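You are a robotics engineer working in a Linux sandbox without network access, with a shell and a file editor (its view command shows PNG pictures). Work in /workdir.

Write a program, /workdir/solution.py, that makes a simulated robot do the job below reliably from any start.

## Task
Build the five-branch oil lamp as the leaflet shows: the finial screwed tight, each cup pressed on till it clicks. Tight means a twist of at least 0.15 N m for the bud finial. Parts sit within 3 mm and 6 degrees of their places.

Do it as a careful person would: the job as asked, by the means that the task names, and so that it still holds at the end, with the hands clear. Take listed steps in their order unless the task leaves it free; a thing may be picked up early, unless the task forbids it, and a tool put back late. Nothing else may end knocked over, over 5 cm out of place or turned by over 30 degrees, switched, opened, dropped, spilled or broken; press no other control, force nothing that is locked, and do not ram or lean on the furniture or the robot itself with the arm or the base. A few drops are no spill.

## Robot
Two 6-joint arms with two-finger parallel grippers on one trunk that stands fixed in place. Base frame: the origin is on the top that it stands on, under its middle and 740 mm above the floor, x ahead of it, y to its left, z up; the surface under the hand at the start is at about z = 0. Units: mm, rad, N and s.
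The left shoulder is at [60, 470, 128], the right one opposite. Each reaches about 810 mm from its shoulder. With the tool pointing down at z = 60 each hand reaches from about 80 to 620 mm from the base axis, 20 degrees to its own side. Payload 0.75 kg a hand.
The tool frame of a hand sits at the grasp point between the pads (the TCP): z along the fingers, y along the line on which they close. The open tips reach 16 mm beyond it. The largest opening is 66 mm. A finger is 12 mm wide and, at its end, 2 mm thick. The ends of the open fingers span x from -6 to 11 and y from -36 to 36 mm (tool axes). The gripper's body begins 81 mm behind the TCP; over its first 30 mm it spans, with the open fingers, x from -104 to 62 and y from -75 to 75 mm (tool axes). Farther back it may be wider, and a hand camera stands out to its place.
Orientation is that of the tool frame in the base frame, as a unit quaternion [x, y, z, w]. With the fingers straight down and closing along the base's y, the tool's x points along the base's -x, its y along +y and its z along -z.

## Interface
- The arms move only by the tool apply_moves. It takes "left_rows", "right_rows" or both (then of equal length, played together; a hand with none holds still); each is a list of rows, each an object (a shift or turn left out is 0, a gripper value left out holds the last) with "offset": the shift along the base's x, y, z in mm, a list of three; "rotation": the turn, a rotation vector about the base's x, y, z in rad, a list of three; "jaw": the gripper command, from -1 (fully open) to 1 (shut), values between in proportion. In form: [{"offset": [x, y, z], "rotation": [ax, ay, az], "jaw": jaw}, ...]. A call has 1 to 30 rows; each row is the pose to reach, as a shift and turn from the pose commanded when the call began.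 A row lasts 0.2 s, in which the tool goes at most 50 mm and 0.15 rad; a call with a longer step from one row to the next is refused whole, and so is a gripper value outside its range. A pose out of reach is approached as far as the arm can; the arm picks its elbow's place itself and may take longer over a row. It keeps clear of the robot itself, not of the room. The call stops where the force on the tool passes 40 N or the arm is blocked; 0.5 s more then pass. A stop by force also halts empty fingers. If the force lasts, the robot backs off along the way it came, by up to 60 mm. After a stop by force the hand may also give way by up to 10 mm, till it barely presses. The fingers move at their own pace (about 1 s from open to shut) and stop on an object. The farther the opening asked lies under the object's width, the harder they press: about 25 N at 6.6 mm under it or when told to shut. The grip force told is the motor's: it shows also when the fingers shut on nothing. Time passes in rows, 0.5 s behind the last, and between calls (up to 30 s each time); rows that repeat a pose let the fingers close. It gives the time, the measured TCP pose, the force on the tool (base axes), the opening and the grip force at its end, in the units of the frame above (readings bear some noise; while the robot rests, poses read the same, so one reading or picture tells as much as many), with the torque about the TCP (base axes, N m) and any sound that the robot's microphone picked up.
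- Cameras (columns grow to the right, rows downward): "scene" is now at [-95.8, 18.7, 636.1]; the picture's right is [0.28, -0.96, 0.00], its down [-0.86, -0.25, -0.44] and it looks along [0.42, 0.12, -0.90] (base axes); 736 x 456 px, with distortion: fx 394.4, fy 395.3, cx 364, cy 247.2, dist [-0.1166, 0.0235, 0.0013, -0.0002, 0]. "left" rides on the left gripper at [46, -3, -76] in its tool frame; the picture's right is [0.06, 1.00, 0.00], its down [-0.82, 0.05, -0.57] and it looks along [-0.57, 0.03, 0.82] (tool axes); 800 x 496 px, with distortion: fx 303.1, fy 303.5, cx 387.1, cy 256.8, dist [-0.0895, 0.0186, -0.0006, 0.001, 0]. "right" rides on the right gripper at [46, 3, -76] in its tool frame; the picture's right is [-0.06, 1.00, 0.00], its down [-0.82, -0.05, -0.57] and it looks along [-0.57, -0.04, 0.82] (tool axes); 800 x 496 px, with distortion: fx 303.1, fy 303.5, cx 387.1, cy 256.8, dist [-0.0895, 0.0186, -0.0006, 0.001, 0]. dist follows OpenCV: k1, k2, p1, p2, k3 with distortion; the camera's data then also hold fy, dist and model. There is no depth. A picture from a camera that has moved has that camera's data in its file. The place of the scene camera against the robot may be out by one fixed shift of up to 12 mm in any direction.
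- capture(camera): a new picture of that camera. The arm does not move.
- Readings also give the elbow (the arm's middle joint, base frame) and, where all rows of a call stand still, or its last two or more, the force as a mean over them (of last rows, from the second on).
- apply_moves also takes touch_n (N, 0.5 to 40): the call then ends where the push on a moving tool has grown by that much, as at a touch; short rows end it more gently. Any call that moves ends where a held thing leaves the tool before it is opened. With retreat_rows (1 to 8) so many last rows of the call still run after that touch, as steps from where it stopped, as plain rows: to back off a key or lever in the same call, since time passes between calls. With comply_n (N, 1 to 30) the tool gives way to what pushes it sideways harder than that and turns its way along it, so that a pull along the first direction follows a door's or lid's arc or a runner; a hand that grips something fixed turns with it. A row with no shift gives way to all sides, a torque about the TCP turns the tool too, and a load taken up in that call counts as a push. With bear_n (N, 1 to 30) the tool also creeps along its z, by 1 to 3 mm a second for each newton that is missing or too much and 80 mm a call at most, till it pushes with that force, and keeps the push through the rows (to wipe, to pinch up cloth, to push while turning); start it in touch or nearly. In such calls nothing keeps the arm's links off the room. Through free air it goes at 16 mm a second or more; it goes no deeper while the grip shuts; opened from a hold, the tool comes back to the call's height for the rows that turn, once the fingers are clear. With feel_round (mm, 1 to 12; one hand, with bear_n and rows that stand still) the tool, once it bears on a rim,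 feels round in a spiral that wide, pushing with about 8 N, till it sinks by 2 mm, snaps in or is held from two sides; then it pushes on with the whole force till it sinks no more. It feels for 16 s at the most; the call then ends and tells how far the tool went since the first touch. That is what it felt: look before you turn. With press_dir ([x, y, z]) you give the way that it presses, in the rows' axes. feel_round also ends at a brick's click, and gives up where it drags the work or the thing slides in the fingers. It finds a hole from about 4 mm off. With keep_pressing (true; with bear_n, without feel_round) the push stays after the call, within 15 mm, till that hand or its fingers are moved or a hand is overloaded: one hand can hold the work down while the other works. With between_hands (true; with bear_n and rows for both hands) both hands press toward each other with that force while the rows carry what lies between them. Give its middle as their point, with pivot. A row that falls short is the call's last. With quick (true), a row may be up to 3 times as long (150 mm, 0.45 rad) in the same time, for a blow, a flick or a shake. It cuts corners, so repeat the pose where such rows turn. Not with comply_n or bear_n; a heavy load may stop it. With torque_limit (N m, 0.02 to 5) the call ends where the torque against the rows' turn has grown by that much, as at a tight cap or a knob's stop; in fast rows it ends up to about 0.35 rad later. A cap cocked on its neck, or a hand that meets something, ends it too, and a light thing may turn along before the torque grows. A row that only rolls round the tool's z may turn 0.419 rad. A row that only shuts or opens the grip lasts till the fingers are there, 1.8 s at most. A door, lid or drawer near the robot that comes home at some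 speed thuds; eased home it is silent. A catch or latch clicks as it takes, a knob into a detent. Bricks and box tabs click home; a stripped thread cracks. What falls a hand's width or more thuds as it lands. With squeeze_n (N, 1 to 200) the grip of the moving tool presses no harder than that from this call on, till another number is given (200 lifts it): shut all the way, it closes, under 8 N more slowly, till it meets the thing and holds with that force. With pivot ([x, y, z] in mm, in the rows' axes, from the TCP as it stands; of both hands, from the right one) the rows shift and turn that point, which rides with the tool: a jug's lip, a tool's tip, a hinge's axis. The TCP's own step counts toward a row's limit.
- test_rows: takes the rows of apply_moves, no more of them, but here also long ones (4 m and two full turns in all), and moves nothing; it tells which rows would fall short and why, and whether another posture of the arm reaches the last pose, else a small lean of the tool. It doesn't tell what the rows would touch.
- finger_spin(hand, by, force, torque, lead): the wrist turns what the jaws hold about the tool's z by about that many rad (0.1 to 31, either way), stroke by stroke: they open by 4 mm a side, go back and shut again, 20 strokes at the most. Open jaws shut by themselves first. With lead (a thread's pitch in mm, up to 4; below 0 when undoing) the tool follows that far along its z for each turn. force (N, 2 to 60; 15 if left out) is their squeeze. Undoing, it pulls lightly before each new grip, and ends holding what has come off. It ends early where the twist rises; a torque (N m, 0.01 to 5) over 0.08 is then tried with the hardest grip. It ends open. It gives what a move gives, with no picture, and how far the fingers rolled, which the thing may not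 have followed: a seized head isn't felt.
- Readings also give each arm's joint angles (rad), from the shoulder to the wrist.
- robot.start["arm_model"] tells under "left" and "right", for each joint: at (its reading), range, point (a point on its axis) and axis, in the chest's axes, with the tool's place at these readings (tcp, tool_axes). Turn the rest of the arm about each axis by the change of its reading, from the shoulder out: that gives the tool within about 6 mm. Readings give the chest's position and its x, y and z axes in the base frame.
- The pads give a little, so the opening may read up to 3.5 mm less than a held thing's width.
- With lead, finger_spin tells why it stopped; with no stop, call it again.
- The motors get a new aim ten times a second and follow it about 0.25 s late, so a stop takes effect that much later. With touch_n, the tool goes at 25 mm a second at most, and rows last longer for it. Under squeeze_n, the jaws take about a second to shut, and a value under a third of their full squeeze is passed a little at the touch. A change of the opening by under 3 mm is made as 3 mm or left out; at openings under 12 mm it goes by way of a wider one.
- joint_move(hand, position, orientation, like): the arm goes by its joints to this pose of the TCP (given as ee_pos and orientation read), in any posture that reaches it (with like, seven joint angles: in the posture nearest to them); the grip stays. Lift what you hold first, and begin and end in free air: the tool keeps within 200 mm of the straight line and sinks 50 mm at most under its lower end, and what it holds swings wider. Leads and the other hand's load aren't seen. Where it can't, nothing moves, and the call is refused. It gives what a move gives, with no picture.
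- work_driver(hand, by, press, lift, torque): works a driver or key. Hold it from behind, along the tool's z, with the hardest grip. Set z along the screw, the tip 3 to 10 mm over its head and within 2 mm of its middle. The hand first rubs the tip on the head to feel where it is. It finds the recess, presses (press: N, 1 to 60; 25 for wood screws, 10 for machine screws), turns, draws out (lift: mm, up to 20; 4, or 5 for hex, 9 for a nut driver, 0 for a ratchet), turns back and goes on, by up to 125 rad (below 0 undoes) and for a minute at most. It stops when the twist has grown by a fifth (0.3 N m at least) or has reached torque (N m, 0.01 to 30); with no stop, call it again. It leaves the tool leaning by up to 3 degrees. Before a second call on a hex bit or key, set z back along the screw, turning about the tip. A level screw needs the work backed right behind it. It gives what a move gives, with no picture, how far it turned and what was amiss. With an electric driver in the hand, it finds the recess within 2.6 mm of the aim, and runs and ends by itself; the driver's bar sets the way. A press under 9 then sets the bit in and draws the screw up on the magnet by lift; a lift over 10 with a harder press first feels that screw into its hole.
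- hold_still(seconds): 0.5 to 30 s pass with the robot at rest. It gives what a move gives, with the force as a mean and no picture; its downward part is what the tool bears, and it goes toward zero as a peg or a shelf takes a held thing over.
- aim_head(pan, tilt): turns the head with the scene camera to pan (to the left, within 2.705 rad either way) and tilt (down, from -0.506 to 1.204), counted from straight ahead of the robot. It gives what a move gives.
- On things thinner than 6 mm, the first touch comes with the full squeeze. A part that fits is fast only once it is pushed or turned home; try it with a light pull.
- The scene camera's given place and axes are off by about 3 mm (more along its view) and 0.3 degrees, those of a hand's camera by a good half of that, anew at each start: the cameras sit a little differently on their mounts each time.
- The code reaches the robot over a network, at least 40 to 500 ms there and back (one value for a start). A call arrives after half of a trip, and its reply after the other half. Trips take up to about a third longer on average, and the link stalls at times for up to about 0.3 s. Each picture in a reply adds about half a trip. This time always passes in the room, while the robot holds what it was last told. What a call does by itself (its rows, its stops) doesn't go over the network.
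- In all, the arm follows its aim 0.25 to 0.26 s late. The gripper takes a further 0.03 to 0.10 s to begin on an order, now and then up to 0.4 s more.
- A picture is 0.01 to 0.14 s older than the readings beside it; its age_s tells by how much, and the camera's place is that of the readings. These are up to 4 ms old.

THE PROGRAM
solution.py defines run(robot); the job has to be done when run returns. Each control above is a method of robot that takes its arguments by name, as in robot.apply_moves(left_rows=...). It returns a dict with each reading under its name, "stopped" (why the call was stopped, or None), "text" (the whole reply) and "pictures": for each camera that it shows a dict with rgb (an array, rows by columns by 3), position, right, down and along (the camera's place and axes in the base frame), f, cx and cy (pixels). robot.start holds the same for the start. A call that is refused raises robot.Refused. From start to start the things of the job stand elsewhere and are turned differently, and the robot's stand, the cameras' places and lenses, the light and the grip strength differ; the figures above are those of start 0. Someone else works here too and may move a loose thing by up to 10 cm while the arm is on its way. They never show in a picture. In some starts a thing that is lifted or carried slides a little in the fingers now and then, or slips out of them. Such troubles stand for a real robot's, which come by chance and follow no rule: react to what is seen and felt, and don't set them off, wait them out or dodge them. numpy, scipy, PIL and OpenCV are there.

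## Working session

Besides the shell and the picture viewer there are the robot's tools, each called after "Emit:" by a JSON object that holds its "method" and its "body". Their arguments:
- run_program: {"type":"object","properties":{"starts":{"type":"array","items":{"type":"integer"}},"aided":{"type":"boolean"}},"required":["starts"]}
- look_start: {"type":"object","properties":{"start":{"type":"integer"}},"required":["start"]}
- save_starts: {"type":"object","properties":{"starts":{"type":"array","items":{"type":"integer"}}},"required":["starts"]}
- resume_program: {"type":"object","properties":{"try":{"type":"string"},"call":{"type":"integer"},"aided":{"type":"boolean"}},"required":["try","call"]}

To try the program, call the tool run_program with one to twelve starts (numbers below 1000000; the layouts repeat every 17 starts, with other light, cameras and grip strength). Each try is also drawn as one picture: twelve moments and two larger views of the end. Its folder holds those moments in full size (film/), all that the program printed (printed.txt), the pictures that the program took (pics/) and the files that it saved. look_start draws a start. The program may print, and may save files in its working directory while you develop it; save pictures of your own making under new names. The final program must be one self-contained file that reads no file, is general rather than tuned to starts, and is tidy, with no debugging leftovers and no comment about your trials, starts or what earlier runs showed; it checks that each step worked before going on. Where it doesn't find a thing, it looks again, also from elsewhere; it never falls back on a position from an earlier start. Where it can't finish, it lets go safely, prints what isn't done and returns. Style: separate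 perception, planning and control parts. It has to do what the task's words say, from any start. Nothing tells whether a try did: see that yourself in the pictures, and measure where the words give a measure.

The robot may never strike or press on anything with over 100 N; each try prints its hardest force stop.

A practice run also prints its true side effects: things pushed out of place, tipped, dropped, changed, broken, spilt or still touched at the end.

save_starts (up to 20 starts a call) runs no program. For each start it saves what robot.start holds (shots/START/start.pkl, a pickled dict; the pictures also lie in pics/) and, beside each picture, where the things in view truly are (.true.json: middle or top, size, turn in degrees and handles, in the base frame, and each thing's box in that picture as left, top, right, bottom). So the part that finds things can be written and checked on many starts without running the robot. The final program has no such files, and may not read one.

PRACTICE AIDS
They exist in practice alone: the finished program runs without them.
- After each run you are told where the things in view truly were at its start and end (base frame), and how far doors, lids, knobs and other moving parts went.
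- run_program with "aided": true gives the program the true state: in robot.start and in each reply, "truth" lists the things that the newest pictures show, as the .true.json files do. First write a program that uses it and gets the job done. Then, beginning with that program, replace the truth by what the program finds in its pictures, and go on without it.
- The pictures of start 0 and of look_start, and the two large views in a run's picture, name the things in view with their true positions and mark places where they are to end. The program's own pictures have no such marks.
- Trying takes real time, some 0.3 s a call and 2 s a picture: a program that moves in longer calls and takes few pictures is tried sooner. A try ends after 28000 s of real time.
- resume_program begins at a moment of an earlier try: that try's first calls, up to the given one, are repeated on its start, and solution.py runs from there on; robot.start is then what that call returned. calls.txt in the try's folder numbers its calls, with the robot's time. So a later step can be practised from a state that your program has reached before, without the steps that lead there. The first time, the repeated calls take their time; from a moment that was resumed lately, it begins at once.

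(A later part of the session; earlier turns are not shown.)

```bash
cd /workdir && cat src/40_vision.py src/50_finding.py
```

```text
# ======================================================================================
# Perception, part 1: fitting shapes to the edges in pictures
# ======================================================================================


def sample(image, columns, rows):
    return cv2.remap(image, np.float32(columns), np.float32(rows), cv2.INTER_LINEAR,
                     borderMode=cv2.BORDER_REPLICATE)


def saturate(value, knee):
    return value ** 2 / (value ** 2 + knee ** 2)


def camera_pose(picture):
    pose = shift(*picture["position"])
    axes = np.array([picture["right"], picture["down"], picture["along"]]).T
    pose[:3, :3] = Rotation.from_matrix(axes).as_matrix()
    return pose


class View(Frame):
    """A picture and the pose of its camera. Screens are bodies that only block the sight."""

    def __init__(self, picture, pose, parent=None):
        super().__init__(pose, parent)
        self.focal = np.array([picture["f"], picture.get("fy", picture["f"])])
        self.centre = np.array([picture["cx"], picture["cy"]])
        self.distortion = np.array(picture.get("dist", np.zeros(5)), float)
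        self.rgb = np.asarray(picture["rgb"])
        self.size = np.array(self.rgb.shape[1::-1])
        self.screens = []
        red, green, blue = cv2.split(cv2.GaussianBlur(np.float32(self.rgb), (0, 0), 0.55))
        chroma = cv2.GaussianBlur(red - (green + blue) / 2, (0, 0), 0.6)
        luma = 0.3 * red + 0.59 * green + 0.11 * blue
        glare = 0.25 * np.clip((red - 235) / 18, 0, 1)
        warmth = np.clip(2 * chroma / (red + green + blue + 20) + glare, -0.05, 0.3)
        warmth += 0.12 * np.clip(((green + 8) / (blue + 8) - 1.55) / 0.4, 0, 1)
        self.channels = cv2.merge([luma, chroma, warmth])

    def to_pixels(self, local):
        k1, k2, p1, p2, k3 = self.distortion
        x, y = np.moveaxis(local[..., :2] / np.maximum(local[..., 2:], 1.0), -1, 0)
        r2 = np.minimum(x * x + y * y, 4.0)
        radial = 1 + r2 * (k1 + r2 * (k2 + r2 * k3))
        bent = np.stack([x * radial + 2 * p1 * x * y + p2 * (r2 + 2 * x * x),
                         y * radial + p1 * (r2 + 2 * y * y) + 2 * p2 * x * y], -1)
        return bent * self.focal + self.centre

    def project(self, points):
        return self.to_pixels(apply(inverse(self.world), points))

    def shows(self, points, border=4):
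        local = apply(inverse(self.world), points)
        pixels = self.to_pixels(local)
        inside = ((pixels > border) & (pixels < self.size - 1 - border)).all(-1)
        return inside & (local[..., 2] > 0.4 * norm(local, axis=-1))

    def rays(self, pixels):
        matrix = np.array([[self.focal[0], 0, self.centre[0]], [0, self.focal[1], self.centre[1]], [0, 0, 1]])
        flat = cv2.undistortPoints(np.float64(pixels).reshape(-1, 1, 2), matrix, self.distortion)[:, 0]
        return np.c_[flat, np.ones(len(flat))] @ self.world[:3, :3].T

    def on_level(self, pixels, z):
        eye, rays = self.world[:3, 3], self.rays(pixels)
        return eye + rays * ((z - eye[2]) / np.minimum(rays[:, 2:], -1e-3))

    def slopes(self, pixels, blur):
        """Gradients of log brightness and of warmth at rows of pixels, scaled to the height of a step."""
        low = np.int32(np.clip([pixels[..., k].min() - 3 * blur for k in (0, 1)], 0, self.size - 4))
        high = np.int32(np.clip([pixels[..., k].max() + 3 * blur for k in (0, 1)], low + 4, self.size))
        window = self.channels[low[1]:high[1], low[0]:high[0]]
        image = cv2.GaussianBlur(cv2.merge([np.log(window[..., 0] + 20), window[..., 2]]), (0, 0), blur)
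        gain = 2.5 * np.hypot(blur, 1) / 8
        slopes = cv2.merge([cv2.Sobel(image, cv2.CV_32F, dx, 1 - dx, scale=gain) for dx in (1, 0)])
        return sample(slopes, pixels[..., 0] - low[0], pixels[..., 1] - low[1])

    def hidden(self, points, bodies):
        eye = self.world[:3, 3]
        hidden = np.zeros(len(points), bool)
        rays = unit(points - eye)
        for body in list(bodies) + self.screens:
            toward = body.middle - eye
            near = np.flatnonzero(~hidden & (norm(np.cross(rays, toward), axis=1) < body.shape.radius + 3))
            if len(near):
                back = inverse(body.world)
                margin = 1.2 if body in self.screens else -0.3
                hidden[near] = body.shape.hides(apply(back, eye), apply(back, points[near]), margin)
        return hidden


class Outline:
    """The pieces of edge by which one body should show in one view."""

    SPACING = 3.0

    def __init__(self, view, body, scenery):
        self.view, self.body = view, body
        eye = apply(inverse(body.world), view.world[:3, 3])
        spacing = max(self.SPACING * norm(eye - body.shape.middle) / view.focal[0], 0.7)
        points, tangents, outsides, kinds = body.shape.edges(eye, spacing)
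        world = apply(body.world, points)
        pixels = view.project(world)
        along, outward = (view.project(apply(body.world, points + 0.1 * v)) - pixels for v in (tangents, outsides))
        normals = unit(along)[:, ::-1] * [1, -1]
        normals *= np.where((normals * outward).sum(1) < 0, -1, 1)[:, None]
        lengths = np.minimum(norm(along, axis=1) * 10 * spacing / self.SPACING, 1.5)
        keep = np.flatnonzero(view.shows(world) & (lengths > 0.15))
        keep = keep[~view.hidden(world[keep], scenery)]
        self.points, self.normals, self.kinds, self.lengths = points[keep], normals[keep], kinds[keep], lengths[keep]
        self.targets = self.trust = None

    def pixels(self):
        return self.view.project(apply(self.body.world, self.points))

    def motion(self, doubts, count):
        """How the pixels move with each of so many unknowns: an array of pieces x 2 x unknowns."""
        world = apply(self.body.world, self.points)
        moved = self.view.project(world[:, None] + 0.01 * np.eye(4, 3))
        flow = np.moveaxis(moved[:, :3] - moved[:, 3:], 1, 2) / 0.01
        twists = np.zeros((6, count))
        for sign, frames in ((1, self.body.chain()), (-1, self.view.chain())):
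            twists += sum(sign * adjoint(frame.world) @ doubts[frame] for frame in frames if frame in doubts)
        return np.concatenate([flow, np.cross(world[:, None], flow)], 2) @ twists

    def match(self, reach):
        """Picks for each piece the likeliest edge of the picture along its normal."""
        pixels = self.pixels()
        offsets = np.arange(-2 * reach - 2.5, 2 * reach + 2.6, 0.5)
        line = pixels[:, None] + offsets[:, None] * self.normals[:, None]
        aside = (self.normals[:, ::-1] * [1, -1])[:, None]
        profile = sum(sample(self.view.channels, *np.moveaxis(line + k * aside, -1, 0)) for k in (-1, 0, 1)) / 3
        slope = profile[:, 5:-3] - profile[:, 3:-5]
        strength = np.hypot(slope[..., 0], 1.3 * slope[..., 1])
        level = (profile[:, 8:, 0] + profile[:, :-8, 0]) / 2 + 20
        quality = saturate(strength / level, 0.07)
        cooling = np.clip((profile[:, :-8, 2] - profile[:, 8:, 2]) / 0.14, 0, 1)
        kinds, offsets = self.kinds[:, None], offsets[4:-4]
        quality *= np.where(kinds == BRASS, 0.35 + 0.65 * cooling, np.where(kinds == DARK, slope[..., 0] < 0, 0.6))
        peak = np.zeros(strength.shape, bool)
        peak[:, 1:-1] = (strength[:, 1:-1] > strength[:, :-2]) & (strength[:, 1:-1] >= strength[:, 2:])
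        quality *= peak
        best = np.clip((quality * np.exp(-0.5 * (offsets / reach) ** 2)).argmax(1), 1, len(offsets) - 2)
        piece = np.arange(len(best))
        before, at, after = (strength[piece, best + k] for k in (-1, 0, 1))
        fine = np.clip(0.25 * (after - before) / np.maximum(2 * at - before - after, 1e-6), -0.25, 0.25)
        self.targets = pixels + (offsets[best] + fine)[:, None] * self.normals
        self.trust = quality[piece, best]

    def misses(self):
        return ((self.targets - self.pixels()) * self.normals).sum(1)

    def confirmed(self):
        """The length of outline, in pieces, that lies on edges of the picture."""
        return (self.lengths * np.minimum(self.trust / 0.15, 1) * (abs(self.misses()) < 1.0)).sum()

    def scores(self, pixels, pieces, blur):
        """How well each of many placings (rows of pixels) of the given pieces meets edges."""
        slope = self.view.slopes(pixels, blur)
        normals, kinds = np.float32(self.normals[pieces]), self.kinds[pieces]
        light = slope[..., 0] * normals[:, 0] + slope[..., 2] * normals[:, 1]
        warm = np.maximum(-slope[..., 1] * normals[:, 0] - slope[..., 3] * normals[:, 1], 0)
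        light = np.where(kinds == DARK, np.maximum(-light, 0), abs(light))
        lengths = self.lengths[pieces]
        return (light / (light + 0.3)) @ (lengths * np.where(kinds == DARK, 1.3, 0.45)) \
            + (warm / (warm + 0.15)) @ (lengths * (kinds == BRASS))


class Fit:
    """Moves frames, within their doubts, till the bodies lie on the pictures' edges.

    Each doubt maps frames to columns of twists; the frames of one doubt move together.
    """

    PIXEL_NOISE = 0.9
    # Rounds of the search: least doubt, blur and scatter in pixels, placings tried and kept.
    ROUNDS = ((14, 9, 20, 1200, 40), (14, 9, 9, 800, 30), (2.4, 4, 6, 500, 24), (2.4, 4, 4, 400, 16),
              (1.2, 2, 2.5, 400, 10), (1.2, 2, 1.5, 300, 6), (0.6, 1, 0.9, 300, 4), (0.6, 1, 0.5, 200, 1))

    def __init__(self, views, bodies, doubts, scenery=()):
        self.views, self.bodies = views, list(bodies)
        self.scenery = self.bodies + [body for body in scenery if body not in self.bodies]
        firsts = np.cumsum([0] + [next(iter(doubt.values())).shape[1] for doubt in doubts])
        self.state = np.zeros(firsts[-1])
        self.doubts = {frame: np.zeros((6, firsts[-1])) for doubt in doubts for frame in doubt}
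        for doubt, first, last in zip(doubts, firsts, firsts[1:]):
            for frame, columns in doubt.items():
                self.doubts[frame][:, first:last] = columns
        self.origins = {frame: frame.pose for frame in self.doubts}
        self.information = np.eye(len(self.state))
        self.expected = 0 * self.state
        self.outlines = []

    def place(self, state):
        self.state = state
        for frame, columns in self.doubts.items():
            frame.pose = self.origins[frame] @ from_twist(columns @ state)

    def motion(self, outline):
        return outline.motion(self.doubts, len(self.state))

    def undo(self):
        self.place(0 * self.state)

    def draw(self):
        outlines = [Outline(view, body, self.scenery) for view in self.views for body in self.bodies
                    if view.shows(body.points[::7]).any()]
        self.outlines = [outline for outline in outlines if len(outline.points) > 3]

    def search(self, pieces=260):
        """A coarse random search over the doubts that narrows round the best placings."""
        self.draw()
        if not self.outlines:
            return self
        random = np.random.default_rng(0)
        share = min(1.0, pieces / sum(len(outline.points) for outline in self.outlines))
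        picks = [random.permutation(len(o.points))[:max(int(share * len(o.points)), 2)] for o in self.outlines]
        bases = [np.float32(o.pixels()[pick]) for o, pick in zip(self.outlines, picks)]
        motions = [np.float32(self.motion(o)[pick]) for o, pick in zip(self.outlines, picks)]
        flat = np.concatenate(motions).reshape(-1, len(self.state))
        moved = max(np.count_nonzero(abs(flat).sum(1)) / 2, 1)
        power, axes = np.linalg.eigh(flat.T @ flat / moved)
        pixels_per_sigma = np.sqrt(np.maximum(power, 1e-9))
        best = np.zeros((1, len(self.state)))
        rounds = [entry for entry in self.ROUNDS if entry[0] < pixels_per_sigma.max()]
        for number, (_, blur, scatter, count, kept) in enumerate(rounds):
            scatter, count = (scatter, count) if number else (np.inf, 2 * count)
            noise = random.normal(size=(count, len(self.state))) * np.minimum(scatter / pixels_per_sigma, 1.2)
            steps = np.r_[best, 0 * best[:1], best[np.arange(count) % len(best)]
                          + noise * (pixels_per_sigma > 0.4 * blur) @ axes.T]
            score = -0.35 * ((self.state + steps) ** 2).sum(1)
            for outline, pick, base, motion in zip(self.outlines, picks, bases, motions):
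                pixels = base + (np.float32(steps) @ motion.reshape(-1, len(self.state)).T).reshape(len(steps), -1, 2)
                score = score + outline.scores(pixels, pick, blur)
            best = steps[np.argsort(-score)[:kept]]
        self.place(self.state + best[0])
        return self

    def refine(self, reaches=((3.0, 2.0), (1.5, 1.0))):
        """Robust least squares on matched edges; the outlines are redrawn for each group."""
        for group in reaches:
            self.draw()
            if not self.outlines:
                break
            rows = np.concatenate([np.einsum("na,nak->nk", o.normals, self.motion(o)) for o in self.outlines])
            for reach in group:
                for outline in self.outlines:
                    outline.match(reach)
                misses = np.concatenate([o.misses() for o in self.outlines])
                trust = np.concatenate([o.trust * o.lengths for o in self.outlines]) / self.PIXEL_NOISE ** 2
                step = 0 * self.state
                for scale in (0.8, 0.5, 0.4, 0.4):
                    weights = trust / (1 + ((misses - rows @ step) / (scale * reach)) ** 2)
                    self.information = rows.T @ (rows * weights[:, None]) + np.eye(len(step))
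                    step = np.linalg.solve(self.information, rows.T @ (weights * misses) + self.expected - self.state)
                self.place(self.state + step)
        return self

    def solve(self):
        return self.search().refine()

    def chosen(self, body, view):
        return [outline for outline in self.outlines if body in (None, outline.body) and view in (None, outline.view)]

    def length(self, body=None, view=None):
        """How many pieces of outline are in sight."""
        return sum(outline.lengths.sum() for outline in self.chosen(body, view))

    def support(self, body=None, view=None):
        """The share of the expected outline that was found."""
        return sum(outline.confirmed() for outline in self.chosen(body, view)) / max(self.length(body, view), 1.0)
# ======================================================================================
# Perception, part 2: finding things whose place is not known
# ======================================================================================


def within_reach(points):
    gaps = [norm(points[..., :2] - shoulder[:2], axis=-1) for shoulder in SHOULDERS.values()]
    return (np.min(gaps, axis=0) < 760) & (points[..., 0] > -90) & (abs(points[..., 1]) < 830)


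def resting(shape, attitude, place, level=0.0):
    """The shape in that attitude, with its middle over the place and its lowest point on the level."""
    x, y = place[:2] - apply(attitude, shape.middle)[:2]
    return Body(shape, shift(x, y, level - apply(attitude, shape.points)[:, 2].min()) @ attitude)


def stands_plainly(body):
    """Whether the body is in its usual rest on the table itself."""
    return body.world[2, :3] @ body.shape.rests[0][2, :3] > 0.997 and body.points[:, 2].min() < 3


def resting_doubt(body, sideways, spin):
    height, tilt = (0, 0) if stands_plainly(body) else (2.0, 0.1)
    turnable = body.shape.period or 0.1 < lean(body.world) < 3
    return body.doubt([sideways, sideways, height], [tilt, tilt, spin * bool(turnable)], shift(*body.middle))


def spin_to_fit(body, views, scenery=(), bodies=None):
    """Turns a body with sockets or facets about its axis to where they meet the pictures best."""
    poses = [body.pose @ turn(z=angle) for angle in evenly(7, body.shape.period) - body.shape.period * 3 / 7]
    outcomes = []
    for body.pose in poses:
        fit = Fit(views, bodies or [body], [body.doubt([0.5, 0.5, 0], [0, 0, 0.06])], scenery).refine([(3, 2, 1)])
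        outcomes.append((fit.support(), body.pose))
    body.pose = max(outcomes, key=lambda outcome: outcome[0])[1]


def silhouette(view, body):
    """The body's soft mask in the picture, and the pixel at the mask's top left corner."""
    local = apply(inverse(view.world), body.points)
    pixels = np.clip(view.to_pixels(local), -40, view.size + 40)
    gap = int(np.clip(7 * view.focal[0] / max(local[:, 2].mean(), 1), 2, 20)) + 1
    corner = np.int32(np.floor(pixels.min(0))) - gap - 1
    columns, rows = np.int32(2 * (pixels - corner) + 1).T
    mask = np.zeros([(cells.max() // 2 + gap + 2) * 2 for cells in (rows, columns)], np.uint8)
    mask[rows, columns] = 1
    mask = cv2.morphologyEx(mask, cv2.MORPH_CLOSE, cv2.getStructuringElement(cv2.MORPH_ELLIPSE, (4 * gap + 1,) * 2))
    return cv2.resize(np.float32(mask), None, fx=0.5, fy=0.5, interpolation=cv2.INTER_AREA), corner


class Scan:
    """Sorts a picture's pixels by colour, against that of the table top, and explains them by shapes."""

    MARGIN = 160
    SMALLEST_PATCH = 230.0  # square mm
    LEAST_MERIT = 0.85

    def __init__(self, view):
        self.view = view
        red, green, blue = cv2.split(np.log(cv2.GaussianBlur(np.float32(view.rgb), (0, 0), 0.7) + 8))
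        colours = cv2.merge([red - green, green - blue, red])
        grid = np.mgrid[4:view.size[0]:12, 4:view.size[1]:12].reshape(2, -1).T
        columns, rows = grid[within_reach(view.on_level(grid, 0))].T
        samples = colours[rows, columns]
        greener_half = samples[samples[:, 0] <= np.median(samples[:, 0])]
        self.redder, self.yellower, self.lighter = cv2.split(colours - np.median(greener_half, axis=0))
        self.evidence = None

    def largest_patch(self, mask, level):
        """The outline, cast on a level, of the largest patch that reaches into the working area."""
        mask = cv2.morphologyEx(np.uint8(mask), cv2.MORPH_OPEN, np.ones((5, 5)))
        contours = cv2.findContours(mask, cv2.RETR_EXTERNAL, cv2.CHAIN_APPROX_SIMPLE)[0]
        for contour in sorted(contours, key=cv2.contourArea, reverse=True):
            points = self.view.on_level(contour[:, 0], level)
            if cv2.contourArea(contour) > 1500 and (norm(points[:, :2] - [350, 0], axis=1) < 400).any():
                return points[:, :2]
        return None

    def leaflet(self):
        points = self.largest_patch((self.lighter > 0.6) & (self.redder > 0.15) & (self.yellower < 0), 0)
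        if points is None:
            return None
        left, right = (points[(points @ [-1, side]).argmax()] for side in (0.5, -0.5))
        return Body(LEAFLET, shift(*(left + right) / 2) @ turn(z=heading(left - right) - np.pi / 2))

    def board(self):
        points = self.largest_patch((self.redder > 0.33) & (abs(self.yellower - 0.22) < 0.15), BOARD_TOP)
        if points is None:
            return None
        middle, sides, angle = cv2.minAreaRect(np.float32(points))
        board = Body(BOARD, shift(*middle) @ turn(z=np.radians(angle + 90 * (sides[0] > sides[1]))))
        Fit([self.view], [board], [board.doubt([7, 12, 0], [0, 0, 0.03])]).solve()
        return board

    def region(self, body):
        mask = np.zeros(self.view.size[::-1], np.uint8)
        points = body.points[self.view.shows(body.points, border=-60)]
        return cv2.fillConvexPoly(mask, cv2.convexHull(np.int32(self.view.project(points) + 0.5)), 1) \
            if len(points) else mask

    def table(self):
        """A mask of the table top with all that lies on it."""
        bare = np.uint8((abs(self.redder) < 0.12) & (abs(self.yellower) < 0.15) & (self.lighter < 0.45))
        bare = cv2.morphologyEx(bare, cv2.MORPH_OPEN, np.ones((15, 15)))
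        return cv2.fillConvexPoly(0 * bare, cv2.convexHull(cv2.findNonZero(bare)), 1) if bare.any() else bare

    def weigh_pixels(self, scenery):
        """Evidence for unknown brass: 1 for it, -1 against it, 0 where a pixel tells nothing."""
        evidence = ramp(self.redder, 0.12, 0.36) + ramp(self.redder + self.yellower, 0.25, 0.7) - 1
        for body in scenery + self.view.screens:
            if body.shape is BOARD:
                evidence = np.where(self.region(body), 2 * ramp(self.yellower, 0.28, 0.46) - 1, evidence)
            elif body.shape not in KIT:
                evidence[self.region(body) > 0] = 0
        self.evidence = np.pad(np.float32(evidence) * self.table(), self.MARGIN)
        for body in scenery:
            if body.shape in KIT and self.view.shows(body.points).any():
                self.explain(body)

    def window(self, corner, shape):
        column, row = np.maximum(corner + self.MARGIN, 0)
        return self.evidence[row:row + shape[0], column:column + shape[1]]

    def explain(self, body):
        mask, corner = silhouette(self.view, body)
        self.window(corner, mask.shape)[cv2.dilate(mask, np.ones((5, 5))) > 0.5] = 0

    def cover(self, body):
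        """The evidence within the body's silhouette, and the silhouette's area."""
        mask, corner = silhouette(self.view, body)
        return (self.window(corner, mask.shape) * mask).sum(), mask.sum()

    def largest_unexplained(self):
        """The place of the largest patch of unknown brass, half its extent in pixels, and its mask."""
        brass = cv2.morphologyEx(np.uint8(self.evidence > 0.3), cv2.MORPH_OPEN, np.ones((3, 3)))
        _, labels, boxes, centres = cv2.connectedComponentsWithStats(brass)
        places = self.view.on_level(centres - self.MARGIN, 15)
        depths = apply(inverse(self.view.world), places)[:, 2]
        areas = boxes[:, 4] * (depths / self.view.focal[0]) ** 2 * within_reach(places)
        areas[0] = 0
        best = areas.argmax()
        return (places[best], boxes[best, 2:4] // 2, labels == best) if areas[best] > self.SMALLEST_PATCH else None

    def slide(self, body, leeway):
        """Shifts the body on its level to where its silhouette covers the most evidence."""
        mask, corner = silhouette(self.view, body)
        sums = cv2.matchTemplate(self.window(corner - leeway, mask.shape + 2 * leeway[::-1]), mask, cv2.TM_CCORR)
        _, gain, _, at = cv2.minMaxLoc(sums)
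        middle = body.middle
        body.pose = shift(*self.view.on_level(self.view.project(middle) + at - leeway, middle[2])[0] - middle) @ body.pose
        return gain

    def guesses(self, place, leeway, shapes, boards):
        """For each shape and way to rest the best placings on a patch; the likeliest come first."""
        found = []
        for shape in shapes:
            ways = [(rest, level) for rest in shape.rests for level in [0] + [BOARD_TOP] * len(boards)]
            ways += [(BRANCH_ASTRIDE, 0) for _ in boards if shape is BRANCH]
            for rest, level in ways:
                count = 40 if shape is BRANCH else 12 if 0.1 < lean(rest) < 3 else 1
                bodies = [resting(shape, turn(z=yaw) @ rest, place, level) for yaw in evenly(count)]
                gains = np.array([self.slide(body, leeway) for body in bodies])
                peaks = np.flatnonzero((gains >= np.roll(gains, 1)) & (gains >= np.roll(gains, -1)))
                found += [(gains[k], bodies[k]) for k in peaks
                          if all(-7 < board.distance(bodies[k].points).min() < (3 if level else np.inf)
                                 for board in boards)]
        found.sort(key=lambda guess: -guess[0] * (1.15 if stands_plainly(guess[1]) else 1))
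        bodies = [body for gain, body in found
                  if gain >= 0.55 * found[0][0] and norm(body.middle - found[0][1].middle) < 35]
        return [body for rank, body in enumerate(bodies) if rank < 7 or lean(body.world) < 0.3]

    def merit(self, body, area, scenery, witnesses):
        """Fits a guess to the pictures and tells how well it explains them."""
        witnesses = [view for view in witnesses if view is not self.view and view.shows(body.middle)
                     and not view.hidden(body.middle[None], scenery)[0]]
        views = [self.view] + sorted(witnesses, key=lambda view: norm(view.world[:3, 3] - body.middle))[:3]
        Fit(views, [body], [resting_doubt(body, 2.5, 0.1)], scenery).search().refine([(3, 2)])
        if body.shape is HUB:
            spin_to_fit(body, views, scenery)
        fit = Fit(views, [body], [resting_doubt(body, 1.5, 0.05)], scenery).refine([(1.5, 1)])
        gain, own_area = self.cover(body)
        return gain / max(area, own_area) + fit.support() - 0.12 * (not stands_plainly(body))

    def parts(self, wanted, scenery, witnesses=()):
        """Bodies for as many of the wanted shapes as the picture shows besides the scenery."""
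        self.weigh_pixels(scenery)
        spots = []
        for _ in range(len(wanted) + 8):
            if not (patch := self.largest_unexplained()):
                break
            place, extent, mask = patch
            boards = [body for body in scenery if body.shape is BOARD and body.distance(place) < 45]
            guesses = self.guesses(place, np.minimum(extent + 14, 80), dict.fromkeys(wanted), boards)
            areas = [self.cover(body)[1] for body in guesses]
            rated = sorted(((self.merit(body, areas[0], scenery, witnesses), body) for body in guesses),
                           key=lambda guess: -guess[0])
            if rated and rated[0][0] > self.LEAST_MERIT:
                spots.append(rated)
                self.explain(rated[0][1])
            else:
                self.evidence[mask] = 0
        table = [[next((guess for guess in spot if guess[1].shape is shape), (0, None)) for shape in wanted]
                 for spot in spots]
        merits = np.reshape([[guess[0] for guess in row] for row in table], (len(spots), len(wanted)))
        pairs = zip(*linear_sum_assignment(np.maximum(merits, self.LEAST_MERIT), maximize=True))
        return [table[spot][k][1] for spot, k in pairs if merits[spot, k] > self.LEAST_MERIT]
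```

```bash
cd /workdir && cat src/55_bench.py src/60_grips.py
```

```text
# ======================================================================================
# Perception, part 3: keeping track of the things on the table, and of the arms' errors
# ======================================================================================


class Bench:
    """What is known of the table: leaflet and board, the loose parts, and the lamp as far as it is built."""

    LEAST_SUPPORT, GOOD_SUPPORT = 0.42, 0.55
    LEAST_OUTLINE = 22  # pieces that must be in sight before a picture can tell that a thing is gone

    def __init__(self):
        self.mast = Body(MAST, np.eye(4))
        self.fixtures = [self.mast] + [Body(ARM_BASE, shift(x, y)) for x, y, _ in SHOULDERS.values()]
        self.leaflet = self.board = None
        self.loose, self.lamp = [], []
        self.lamp_lost = False
        self.sides = (-620.0, 620.0)  # between these the table is taken to be free of walls

    @property
    def foot(self):
        return self.lamp[0]

    def bodies(self):
        return self.fixtures + [body for body in (self.leaflet, self.board) if body] + self.loose + self.lamp

    def mounted(self, shape):
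        return [body for body in self.lamp if body.shape is shape]

    @staticmethod
    def kit_without(bodies):
        shapes = list(KIT)
        for body in bodies:
            shapes.remove(body.shape)
        return shapes

    def missing(self):
        return self.kit_without(self.loose + (self.lamp[1:] if self.lamp_lost else self.lamp))

    def free_seats(self, shape):
        bearer, poses = SEATS[shape]
        seats = [Frame(pose, body) for body in self.mounted(bearer) for pose in poses]
        return [seat for seat in seats
                if all(norm(seat.world[:3, 3] - body.world[:3, 3]) > 12 for body in self.mounted(shape))]

    def gone(self, view, bodies):
        """Whether the picture shows that the bodies, which move with the first one, are not in their place."""
        fit = Fit([view], bodies, [resting_doubt(bodies[0], 1.5, 0.02)], self.bodies()).refine()
        support = fit.support()
        fit.undo()
        return fit.length() > self.LEAST_OUTLINE and support < self.LEAST_SUPPORT

    def review(self, view, witnesses=()):
        """Forgets what the picture shows to be gone, and looks in it for what is missing."""
        self.loose = [body for body in self.loose if not self.gone(view, [body])]
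        self.lamp_lost = bool(self.lamp) and (self.lamp_lost or self.gone(view, self.lamp))
        self.find_missing(view, witnesses)

    def find_missing(self, view, witnesses):
        if self.missing():
            known = [body for body in self.bodies() if not (self.lamp_lost and body in self.lamp)]
            for body in Scan(view).parts(self.missing(), known, witnesses):
                self.add(body)

    def add(self, body):
        self.sides = min(self.sides[0], body.middle[1] - 250), max(self.sides[1], body.middle[1] + 250)
        if body.shape is not FOOT:
            self.loose.append(body)
        elif self.lamp:
            self.foot.pose = shift(*body.pose[:3, 3] - self.foot.pose[:3, 3]) @ self.foot.pose
            self.lamp_lost = False
        else:
            self.lamp.append(body)

    def review_furniture(self, view):
        if not self.leaflet:
            self.leaflet = Scan(view).leaflet()
        if not self.board or self.gone(view, [self.board]):
            self.board = Scan(view).board()

    def locate(self, part, views):
        """Measures a part that lies about where it is known to; tells whether it is there."""
        fit = Fit(views, [part], [resting_doubt(part, 3, 0.05)], self.bodies()).solve()
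        if part.shape in (HUB, FINIAL) and len(views) == 1:
            spin_to_fit(part, views, self.bodies())
        doubts = [part.doubt(1, 0.01, shift(*part.middle))] + [view.doubt(0.5, 0.001) for view in views[:-1]]
        if Fit(views, [part], doubts, self.bodies()).refine().support(view=views[-1]) > self.LEAST_SUPPORT:
            return True
        fit.undo()
        return False

    def locate_held(self, part, view):
        """Measures how a part sits between the fingers, where it may have slid; tells whether it is there."""
        pads, outcomes = part.parent.world @ shift(*PAD), []
        for slide, swivel, handicap in ((0.7, 0.02, 0), (3, 0.1, 0.04), (6, 0.25, 0.08)):
            doubt = part.doubt([slide, 0.4, slide], [0.1 * swivel + 0.01, swivel, 0.1 * swivel + 0.01], pads)
            fit = Fit([view], [part], [doubt], self.lamp).solve()
            outcomes.append((fit.support() - handicap, part.pose))
            fit.undo()
        support, part.pose = max(outcomes, key=lambda outcome: outcome[0])
        return support > self.LEAST_SUPPORT

    def locate_lamp(self, views, bearer):
        """Measures the lamp, and above all the piece that is to bear the next part; tells whether it is there."""
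        doubts = [self.foot.doubt([3, 3, 1], 0)] + [hub.doubt(0, [0, 0, 0.04]) for hub in self.mounted(HUB)]
        coarse = Fit(views, self.lamp, doubts).solve()
        doubts = [self.foot.doubt(1, 0)] + [view.doubt(0.15, 0) for view in views[:-1]]
        doubts += [body.doubt(*PLAY[body.shape]) for body in self.lamp if body.shape is HUB or body is bearer is not self.foot]
        if Fit(views, self.lamp, doubts).refine().support() > self.LEAST_SUPPORT:
            return True
        coarse.undo()
        return False


class Survey:
    """Finds the arms' errors and the scene camera's place from pictures that show the same things."""

    CAUTION = 50  # how much less than its information a picture is trusted when the next one is searched

    def __init__(self, bench, overview):
        self.bench, self.overview = bench, overview
        self.shots, self.spreads = {}, {}

    @property
    def views(self):
        return [view for shots in self.shots.values() for view, _ in shots]

    def landmarks(self):
        return self.bench.loose + self.bench.lamp + [self.bench.board] * bool(self.bench.board)

    @staticmethod
    def doubt(linkage, shots, spread):
        """How the views move with the arm's errors; each column of the spread is one way to be off."""
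        return {view: np.transpose([to_twist(inverse(view.pose) @ linkage.corrected(0.01 * way).camera(joints)) / 0.01
                                    for way in spread.T]) for view, joints in shots}

    def correct(self, arm, change):
        arm.linkage = arm.linkage.corrected(change)
        for view, joints in self.shots[arm]:
            view.pose = arm.linkage.camera(joints)

    def add(self, arm, view):
        self.shots.setdefault(arm, []).append((view, arm.joints))
        spread = self.spreads.get(arm, np.diag(Linkage.USUAL_ERRORS))
        doubts = [self.doubt(arm.linkage, self.shots[arm][-1:], spread)]
        self.correct(arm, spread @ Fit([view], self.landmarks(), doubts, self.bench.bodies()).solve().state)
        self.adjust()

    def adjust(self):
        """Fits all pictures, things and errors at once."""
        usual, landmarks = Linkage.USUAL_ERRORS, self.landmarks()
        doubts = [self.doubt(arm.linkage, shots, np.diag(usual)) for arm, shots in self.shots.items()]
        doubts += [self.overview.doubt(8, 0.006)] + [resting_doubt(body, 15, 0.1) for body in landmarks]
        fit = Fit([self.overview] + self.views, landmarks, doubts, self.bench.bodies())
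        blocks = {arm: slice(k * len(usual), (k + 1) * len(usual)) for k, arm in enumerate(self.shots)}
        for arm, block in blocks.items():
            fit.expected[block] = -arm.linkage.errors / usual
        fit.refine([(3, 2, 1.2)])
        covariance = np.linalg.inv(fit.information / self.CAUTION + np.eye(len(fit.state)))
        for arm, block in blocks.items():
            self.correct(arm, usual * fit.state[block])
            self.spreads[arm] = usual[:, None] * np.linalg.cholesky(covariance[block, block])
        return fit

    def finish(self):
        """Tells the parts and their poses apart anew, now with the closer pictures as witnesses."""
        self.bench.loose, views = [], [self.overview] + self.views
        for view in views:
            if self.bench.missing():
                self.bench.find_missing(view, views)
                fit = self.adjust()
                self.bench.loose = [body for body in self.bench.loose if fit.support(body) > Bench.GOOD_SUPPORT]
# ======================================================================================
# Planning, part 1: the ways to hold each part
# ======================================================================================


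class Grip:
    """The tool's pose in a part's frame, and the price of using it to carry and to mount the part."""

    def __init__(self, pose, width, price=0.0, mounting=np.inf, play=22.0):
        self.pose, self.width, self.price, self.mounting = pose, width, price, mounting
        self.opening = min(width + play, OPEN)

    def suits(self, shape):
        """Whether the fingers, open and shut, stay out of the rest of the part."""
        return all(Body(finger, self.pose @ shift(y=side * opening / 2)).distance(shape.points).min() > -0.8
                   for side, finger in FINGERS.items() for opening in (self.width, self.opening))


def pinch(place, pitch):
    """The tool over a place, closing along its y, with the fingers leaning toward its x."""
    return place @ turn(y=np.pi - pitch) @ shift(*-PAD)


def round_grips(height, width, steepest, flattest, spins=(0.0,)):
    return [Grip(pinch(shift(z=height) @ turn(z=spin), pitch), width, 0.3 * abs(pitch - 0.3),
                 abs(pitch - 0.45) if steepest <= pitch <= flattest else np.inf)
            for pitch in (-0.75, -0.5, -0.25, 0, 0.15, 0.3, 0.45, 0.6, 0.75, 0.9) for spin in spins]


def branch_grips():
    """By the flat sides; by the dish, to turn it upright; and by the edges, while it lies on a side."""
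    grips = []
    for facing, flip in ((1, np.eye(4)), (-1, turn(z=np.pi))):
        for x, z in ((16, 10.8), (22, 14.5), (28, 16), (34, 15)):
            for outward in (-0.9, -0.7, -0.5, -0.25, 0, 0.2, 0.4, 0.5, 0.6, 0.7):
                clears_bowl = outward >= 0.4 and x + 60 * outward > 50
                grips.append(Grip(pinch(shift(x, 0, z) @ flip, -facing * outward), 10, 0.01 * abs(x - 28),
                                  0.03 * (x - 16) if clears_bowl else np.inf, play=18))
        for pitch in np.linspace(-0.9, 0.9, 13):
            grips.append(Grip(pinch(shift(PIN_X, 0, 26) @ turn(z=np.pi / 2) @ flip, pitch), 22, 2.0, play=16))
        for x, z, slope, width in ((0, -1.5, 0, 23), (14, 9.5, -0.66, 10), (28, 16.2, 0, 10), (41, 10.8, 0.58, 10)):
            for side in (-1, 1):
                flank = shift(x, 0, z) @ turn(y=slope) @ turn(x=side * np.pi / 2) @ shift(z=3) @ flip
                grips += [Grip(pinch(flank, pitch), width, 1 + abs(pitch) + 0.04 * abs(x - 33), play=11)
                          for pitch in (-0.4, 0, 0.4)]
    return [grip for grip in grips if grip.suits(BRANCH)]


GRIPS = {
    FOOT: [Grip(pinch(shift(z=38), pitch), 36, abs(pitch - 0.9)) for pitch in (-0.75, 0.8, 0.9, 1.0)],
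    BULB: round_grips(22, 36, 0, 0.9),
    HUB: round_grips(26, 24, 0, 0.9, evenly(6, HUB.period)),
    BANDED: round_grips(36, 23, 0, 0.9),
    BOWL: round_grips(16, 56, 0, 0.9),
    FINIAL: round_grips(22, 24, 1, 0, [np.pi / 8])
    + [Grip(shift(z=29) @ turn(z=np.pi / 8) @ turn(y=np.pi), 24, mounting=0)],
    BRANCH: branch_grips(),
    CUP: round_grips(19, 42, 0, 0.75)}


def spins(shape):
    """The turns about its axis that leave a shape as it is."""
    return np.array([turn(z=angle) for angle in evenly(round(2 * np.pi / shape.period) if shape.period else 24)])
```

```bash
cd /workdir && cat src/65_planning.py
```

```text
# ======================================================================================
# Planning, part 2: free ways for an arm, and how a part gets to its seat
# ======================================================================================

APPROACH = 70.0  # how far before a part the open hand stops to look at it


def arm_bodies(linkage, joints, opening):
    upper, fore, tool = linkage.frames(joints)
    return [Body(UPPER_ARM, upper), Body(FOREARM, fore), Body(PALM, tool)] + [
        Body(shape, tool @ shift(y=side * opening / 2)) for side, shape in FINGERS.items()]


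def strain(linkage, joints):
    """How ill postures suit fine work; endless where the arm can't take them."""
    leeway = linkage.leeway(joints)
    price = (2.5 * ramp(joints[..., 2], 1.25, 0.56) ** 2 + 0.5 * joints[..., 3] ** 2 + ramp(joints[..., 4], 0.7, 0.25)
             + 0.1 * abs(joints[..., 5]) + ramp(leeway, 0.2, 0))
    return np.where(leeway > 0.02, price, np.inf)


class Room:
    """What one arm has to keep clear of."""

    FAR = 30.0
    ARM_SLACK = 5.0  # the arm and the hand's body keep this much farther off than the fingers

    def __init__(self, linkage, bodies, sides):
        self.linkage, self.sides = linkage, sides
        self.clouds = [body.points for body in bodies]
        self.boxes = np.array([[cloud.min(0), cloud.max(0)] for cloud in self.clouds])
        self.own_base = np.array([body.distance(linkage.shoulder) < 0 for body in bodies])

    def gap(self, body):
        shape, points = body.shape, body.points
        low, high = points.min(0), points.max(0)
        near = ((self.boxes[:, 0] < high + self.FAR) & (self.boxes[:, 1] > low - self.FAR)).all(1)
        gap = min(self.FAR, low[2] + 1.5, low[1] - self.sides[0], self.sides[1] - high[1])
        back = inverse(body.world)
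        for k in np.flatnonzero(near & ~(self.own_base & (shape is UPPER_ARM))):
            points = apply(back, self.clouds[k])
            points = points[((points > shape.low - self.FAR) & (points < shape.high + self.FAR)).all(1)]
            gap = shape.distance(points).min(initial=gap)
        return gap

    def clearance(self, joints, opening, held=None):
        """The least gap round the arm and what it holds (a body posed in the tool frame)."""
        bodies = arm_bodies(self.linkage, joints, opening)
        bodies += [Body(held.shape, bodies[2].pose @ held.pose)] if held else []
        return min(self.gap(body) - self.ARM_SLACK * (k < 3) for k, body in enumerate(bodies))

    def allows(self, tool, opening, held=None, margin=2.5):
        joints = self.linkage.joints(tool)
        return self.linkage.leeway(joints) > 0 and self.clearance(joints, opening, held) > margin

    def free_way(self, tool, direction, most, opening, held=None, margin=2.5):
        """How far, up to the most, the tool can go straight in a direction."""
        ways = np.linspace(0, most, int(np.ceil(most / 10)) + 1)
        for reached, way in zip(ways, ways[1:]):
            if not self.allows(shift(*way * direction) @ tool, opening, held, margin):
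                return reached
        return most

    def tightness(self, shape, grip, station):
        """The price of the lack of room for the hand to come and go at a station, open and with the part."""
        tool, held = station.pose @ grip.pose, shape and Body(shape, inverse(grip.pose))
        back = APPROACH if station.seat is None else norm(station.lead)
        least = np.inf
        for share in np.linspace(0, 1, 4):
            for pose, opening, load in ((tool @ shift(z=-share * back), grip.opening, None),
                                        (shift(*share * station.lead) @ tool, grip.width, share == 1 and held)):
                joints = self.linkage.joints(pose)
                least = min(least, self.clearance(joints, opening, load) if self.linkage.leeway(joints) > 0 else 0)
                if least < 2.5:
                    return np.inf
        return 1.5 * ramp(least, 9, 2.5)

    def swing_is_free(self, start, goal, opening, held, margin):
        """The margin is asked for in mid-swing; near an end that has less it tapers off."""
        probes = np.array([apply(self.linkage.pose(joints), PALM.points[::40]) for joints in (start, goal)])
        length = 1.2 * norm(probes[1] - probes[0], axis=1).max() + 120 * abs(goal - start)[3:].sum() + 1
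        ends = 0.75 * np.array([self.clearance(joints, opening, held) for joints in (start, goal)]) - 1.5
        way = 5.0
        while way < length:
            joints = start + (goal - start) * way / length
            needed = min(margin, ends[0] + 0.12 * way, ends[1] + 0.12 * (length - way))
            gap = self.clearance(joints, opening, held)
            if gap < needed or self.linkage.leeway(joints) < -0.15:
                return False
            way += gap - needed + 8
        return True

    def waypoints(self, joints, scattered):
        """Postures by way of which the arm might get away from this one."""
        tool = self.linkage.pose(joints)
        inward = unit((self.linkage.shoulder - tool[:3, 3]) * [1, 1, 0])
        steps = [50 * UP, 110 * UP, 180 * UP, 80 * inward + 15 * UP, 160 * inward + 30 * UP,
                 -60 * tool[:3, 2], 70 * tool[:3, 0], -70 * tool[:3, 0]]
        points = [self.linkage.joints(shift(*step) @ tool) for step in steps]
        points += [self.linkage.posture(joints[0], distance, 310, roll=joints[5]) for distance in (230, 350)]
        spread = np.outer(np.linspace(0.3, 1.5, scattered), [0.2, 0.15, 0.2, 0.3, 0.3, 0.3])
        return points + list(joints + spread * np.random.default_rng(0).normal(size=spread.shape))

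    def route(self, start, goal, opening, held):
        """Joint angles to swing through, one after the other, to get to the goal; None if there is no way."""
        for margin, scattered in ((18, 0), (18, 60), (10, 120)):
            points = [joints for end in (start, goal) for joints in self.waypoints(end, scattered)
                      if self.linkage.leeway(joints) > 0 and self.clearance(joints, opening, held) > margin]
            points = np.array([start, goal] + points)
            lengths, free = norm((points[:, None] - points) * [2, 2, 2, 1, 1, 1], axis=2) + 0.5, set()
            for _ in range(400):
                totals, onward = dijkstra(lengths, indices=1, return_predecessors=True)
                if np.isinf(totals[0]):
                    break
                path = [0]
                while path[-1] != 1:
                    path.append(onward[path[-1]])
                for leg in zip(path, path[1:]):
                    if leg not in free and not self.swing_is_free(*points[list(leg)], opening, held, margin):
                        lengths[leg] = lengths[leg[::-1]] = np.inf
                        break
                    free.add(leg)
                else:
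                    return points[path[1:]]
        return None


# A pose for a part, the shift from there into free air, a price, and the lamp's seat if it is one.
Station = namedtuple("Station", "pose lead price seat", defaults=(50 * UP, 0.0, None))
# An arm takes a part, regarded as turned by the spin, with a grip and brings it to a station.
Move = namedtuple("Move", "arm part spin grip station")


class Planner:
    HUB_TURNS = np.array([turn(z=yaw) for yaw in evenly(12, HUB.period)])
    BRANCH_LEAD = (24, 0, 38)

    def __init__(self, bench, arms):
        self.bench, self.arms = bench, arms

    def room(self, arm, without=(), extra=()):
        bodies = [body for body in self.bench.bodies() if body not in without] + list(extra)
        for other in self.arms:
            bodies += arm_bodies(other.linkage, other.joints, other.opening) if other is not arm else []
        return Room(arm.linkage, bodies, self.bench.sides)

    def finished_lamp(self):
        """Bodies for the branches and cups that are yet to come; without a hub, for every way it may be turned."""
        hubs = [hub.world for hub in self.bench.mounted(HUB)] or [
            self.bench.foot.world @ SEATS[HUB][1][0] @ turn(z=yaw) for yaw in evenly(3, HUB.period)]
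        return [Body(shape, hub @ socket @ pose) for hub in hubs for socket in SOCKETS
                for shape, pose in ((BRANCH, np.eye(4)), (CUP, SEATS[CUP][1][0]))]

    def rests(self, part, keep_clear=()):
        """Stations on the table with room all round: in the part's usual rest, and lying as it does now."""
        shape = part.shape
        others = [body for body in self.bench.bodies() + self.finished_lamp() + list(keep_clear) if body is not part]
        cloud = np.concatenate([body.points[::3, :2] for body in others])
        places = np.mgrid[100:501:50, -400:401:50].reshape(2, -1).T
        gaps = [norm(cloud - place, axis=1).min() - shape.radius for place in places]
        present = min(shape.rests, key=lambda rest: norm(rest[2, :3] - part.world[2, :3]) if shape is BRANCH
                      else abs(lean(rest) - lean(part.world)))
        poses = [resting(shape, turn(z=yaw) @ rest, np.zeros(2)).pose
                 for rest in shape.rests if rest is present or rest is shape.rests[0]
                 for yaw in (evenly(12) if lean(rest) > 0.1 else evenly(3, shape.period) if shape.period else [0])]
        return [Station(shift(*place) @ pose, price=0.6 * ramp(gap, 60, 15))
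                for place, gap in zip(places, gaps) if gap > 15 for pose in poses]

    def ease(self, shape, poses):
        """For each arm and each of the poses, the least strain of holding the shape there to mount it."""
        grips = np.concatenate([spins(shape) @ grip.pose for grip in GRIPS[shape] if np.isfinite(grip.mounting)])
        tools = np.array(poses)[..., None, :, :] @ grips
        palms = tools[..., :3, 3] - 110 * tools[..., :3, 2]
        cramped = sum(4 * ramp(body.distance(palms), 130, 70) for body in (self.bench.leaflet, self.bench.mast) if body)
        return np.array([(strain(arm.linkage, arm.linkage.joints(tools)) + cramped).min(-1) for arm in self.arms])

    def hub_prices(self, stand):
        """For each way to turn the hub, how hard its sockets are to reach, above all from the branches' side."""
        places = np.array([body.middle for body in self.bench.loose if body.shape is BRANCH] or [stand[:3, 3]])
        far = [1.5 * np.mean(norm(places - arm.linkage.shoulder, axis=1) > 560) for arm in self.arms]
        poses = (stand @ SEATS[HUB][1][0] @ self.HUB_TURNS)[:, None] @ SOCKETS @ shift(*self.BRANCH_LEAD)
        return np.minimum((self.ease(BRANCH, poses).T + far).min(-1), 20).sum(0)

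    def goals(self, shape):
        """The stations at which a part can be mounted."""
        seats = self.bench.free_seats(shape)
        if shape is BRANCH:
            return [Station(seat.world, seat.world[:3, :3] @ self.BRANCH_LEAD, seat=seat) for seat in seats]
        if shape in (FINIAL, CUP):
            return [Station(seat.world, (23 if shape is FINIAL else 30) * UP, seat=seat) for seat in seats]
        stand = self.bench.foot.world
        turns = zip(self.HUB_TURNS, self.hub_prices(stand)) if shape is HUB else [(np.eye(4), 0)]
        return [Station(stand @ shift(z=ROD_TOP - 8) @ yaw, 30 * UP, price, seats[0]) for yaw, price in turns]

    def next_move(self, part):
        """The first move of the easiest way to mount the part, or None."""
        goals = self.goals(part.shape)
        price, move = Chain(self, part, goals).easiest()
        if price > min(goal.price for goal in goals) + Chain.REGRIP + 1:
            price, move = Chain(self, part, goals, self.rests(part)).easiest()
        return move

    def move_aside(self, part, keep_clear=(), obstacles=()):
        return Chain(self, part, self.rests(part, keep_clear), obstacles=obstacles).easiest()[1]

    def place_for_load(self, arm):
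        """A station on the table for what the arm holds, just as it holds it."""
        shape, room, grip = arm.held.shape, self.room(arm), Grip(inverse(arm.held.pose), arm.opening)
        stations = [rest._replace(pose=rest.pose @ spin) for rest in self.rests(arm.held) for spin in spins(shape)]
        prices = strain(arm.linkage, arm.linkage.joints(np.array([station.pose for station in stations]) @ grip.pose))
        prices += [station.price + norm(station.pose[:3, 3] - arm.pose[:3, 3]) / 400 for station in stations]
        return next((stations[k] for k in np.argsort(prices)[:400]
                     if np.isfinite(room.tightness(shape, grip, stations[k]))), None)

    def best_stand(self):
        """The shift of the foot, maybe none, that best brings the whole lamp within reach, and what is in its way."""
        foot, options = self.bench.foot, []
        clouds = {body: body.points[::3, :2] - foot.world[:2, 3] for body in self.bench.bodies() if body is not foot}
        for step in np.mgrid[-160:161:20, -160:161:20].reshape(2, -1).T:
            stand, track = shift(*step) @ foot.world, np.linspace(0.25 * step, step, 4)[:, None]
            price = self.ease(FINIAL, stand @ shift(z=ROD_TOP + 16)).min() + 3 * step.any() + 0.02 * norm(step)
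            blocking = [body for body, cloud in clouds.items()
                        if step.any() and norm(cloud - track, axis=2).min() < FOOT.high[0] + 10]
            if np.isfinite(price) and all(body in self.bench.loose for body in blocking):
                options.append((price + self.hub_prices(stand).min() + 1.5 * len(blocking), step, blocking))
        return min(options, key=lambda option: option[0], default=(0, np.zeros(2), []))[1:]

    def slide(self, step):
        """A move that shifts the foot over the table without turning it, or None."""
        foot, options = self.bench.foot, []
        for arm in self.arms:
            room = self.room(arm, [foot])
            for grip in GRIPS[FOOT]:
                for spin in spins(FOOT):
                    track = [Station(shift(*share * step) @ foot.world @ spin, 0 * UP) for share in (0, 0.5, 1)]
                    price = grip.price + sum(strain(arm.linkage, arm.linkage.joints(station.pose @ grip.pose))
                                             for station in track)
                    options.append((price, room, track, Move(arm, foot, spin, grip, track[-1])))
        return next((move for price, room, track, move in sorted(options, key=lambda option: option[0])
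                     if all(np.isfinite(room.tightness(None, move.grip, station)) for station in track)), None)


class Chain:
    """Searches for moves that bring a part from where it lies, by way of rests if need be, to a goal.

    Holds are first rated by the arm's posture alone; the room round one is checked once it is needed.
    """

    REGRIP = 3.0  # the price of setting a part down and taking it anew
    UNCHECKED = 0.5
    MOST_MOVES, MOST_CHECKS = 4, 1500

    def __init__(self, planner, part, goals, rests=(), obstacles=()):
        self.part, self.spins = part, spins(part.shape)
        self.rooms = {arm: planner.room(arm, [part], obstacles) for arm in planner.arms}
        self.holds = [(arm, grip) for arm in planner.arms for grip in GRIPS[part.shape]]
        self.stations = [Station(part.world), *goals, *rests]
        self.endings = np.float32([np.inf] + [goal.price for goal in goals] + [np.inf] * len(rests))
        self.stays = np.float32([np.inf] * (1 + len(goals)) + [rest.price + self.REGRIP for rest in rests])
        poses = np.array([station.pose for station in self.stations])[:, None] @ self.spins
        mounts = np.array([[station.seat is not None] for station in self.stations])
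        self.prices = np.stack([np.float32(self.first_prices(arm, grip, poses) + np.where(mounts, grip.mounting, 0))
                                for arm, grip in self.holds], 1)
        self.least, self.checked = self.prices.min(2), set()

    def first_prices(self, arm, grip, poses):
        tools = poses @ grip.pose
        lowest = (tools[..., 2, :3] @ PALM_CORNERS.T).min(-1) + tools[..., 2, 3]
        prices = strain(arm.linkage, arm.linkage.joints(tools)) + grip.price / 2 + self.UNCHECKED
        return np.where(lowest > Room.ARM_SLACK + 1.5, prices, np.inf)

    def cheapest(self):
        """The price of the chain that seems cheapest, and its gripping and releasing: (station, hold, spin)."""
        onward = self.endings
        for _ in range(self.MOST_MOVES - 1):
            holding = (self.least + onward[:, None]).min(0)
            onward = np.minimum(onward, (self.least + holding).min(1) + self.stays)
        holding, station, events = (self.least + onward[:, None]).min(0), 0, []
        price = (self.least[0] + holding).min()
        while np.isfinite(price) and np.isinf(self.endings[station]):
            hold = (self.least[station] + holding).argmin()
            for station in (station, (self.least[:, hold] + onward).argmin()):
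                events.append((station, hold, self.prices[station, hold].argmin()))
        return price, events

    def turned(self, station, spin):
        return self.stations[station]._replace(pose=self.stations[station].pose @ self.spins[spin])

    def easiest(self):
        """The price of the easiest chain, and its first move."""
        while len(self.checked) < self.MOST_CHECKS:
            price, events = self.cheapest()
            if not events:
                break
            if self.checked.issuperset(events):
                (_, hold, first_spin), (station, _, spin) = events[:2]
                arm, grip = self.holds[hold]
                return price, Move(arm, self.part, self.spins[first_spin], grip, self.turned(station, spin))
            for station, hold, spin in set(events) - self.checked:
                arm, grip = self.holds[hold]
                tightness = self.rooms[arm].tightness(self.part.shape, grip, self.turned(station, spin))
                self.prices[station, hold, spin] += tightness - self.UNCHECKED
                self.least[station, hold] = self.prices[station, hold].min()
            self.checked.update(events)
        return np.inf, None
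```

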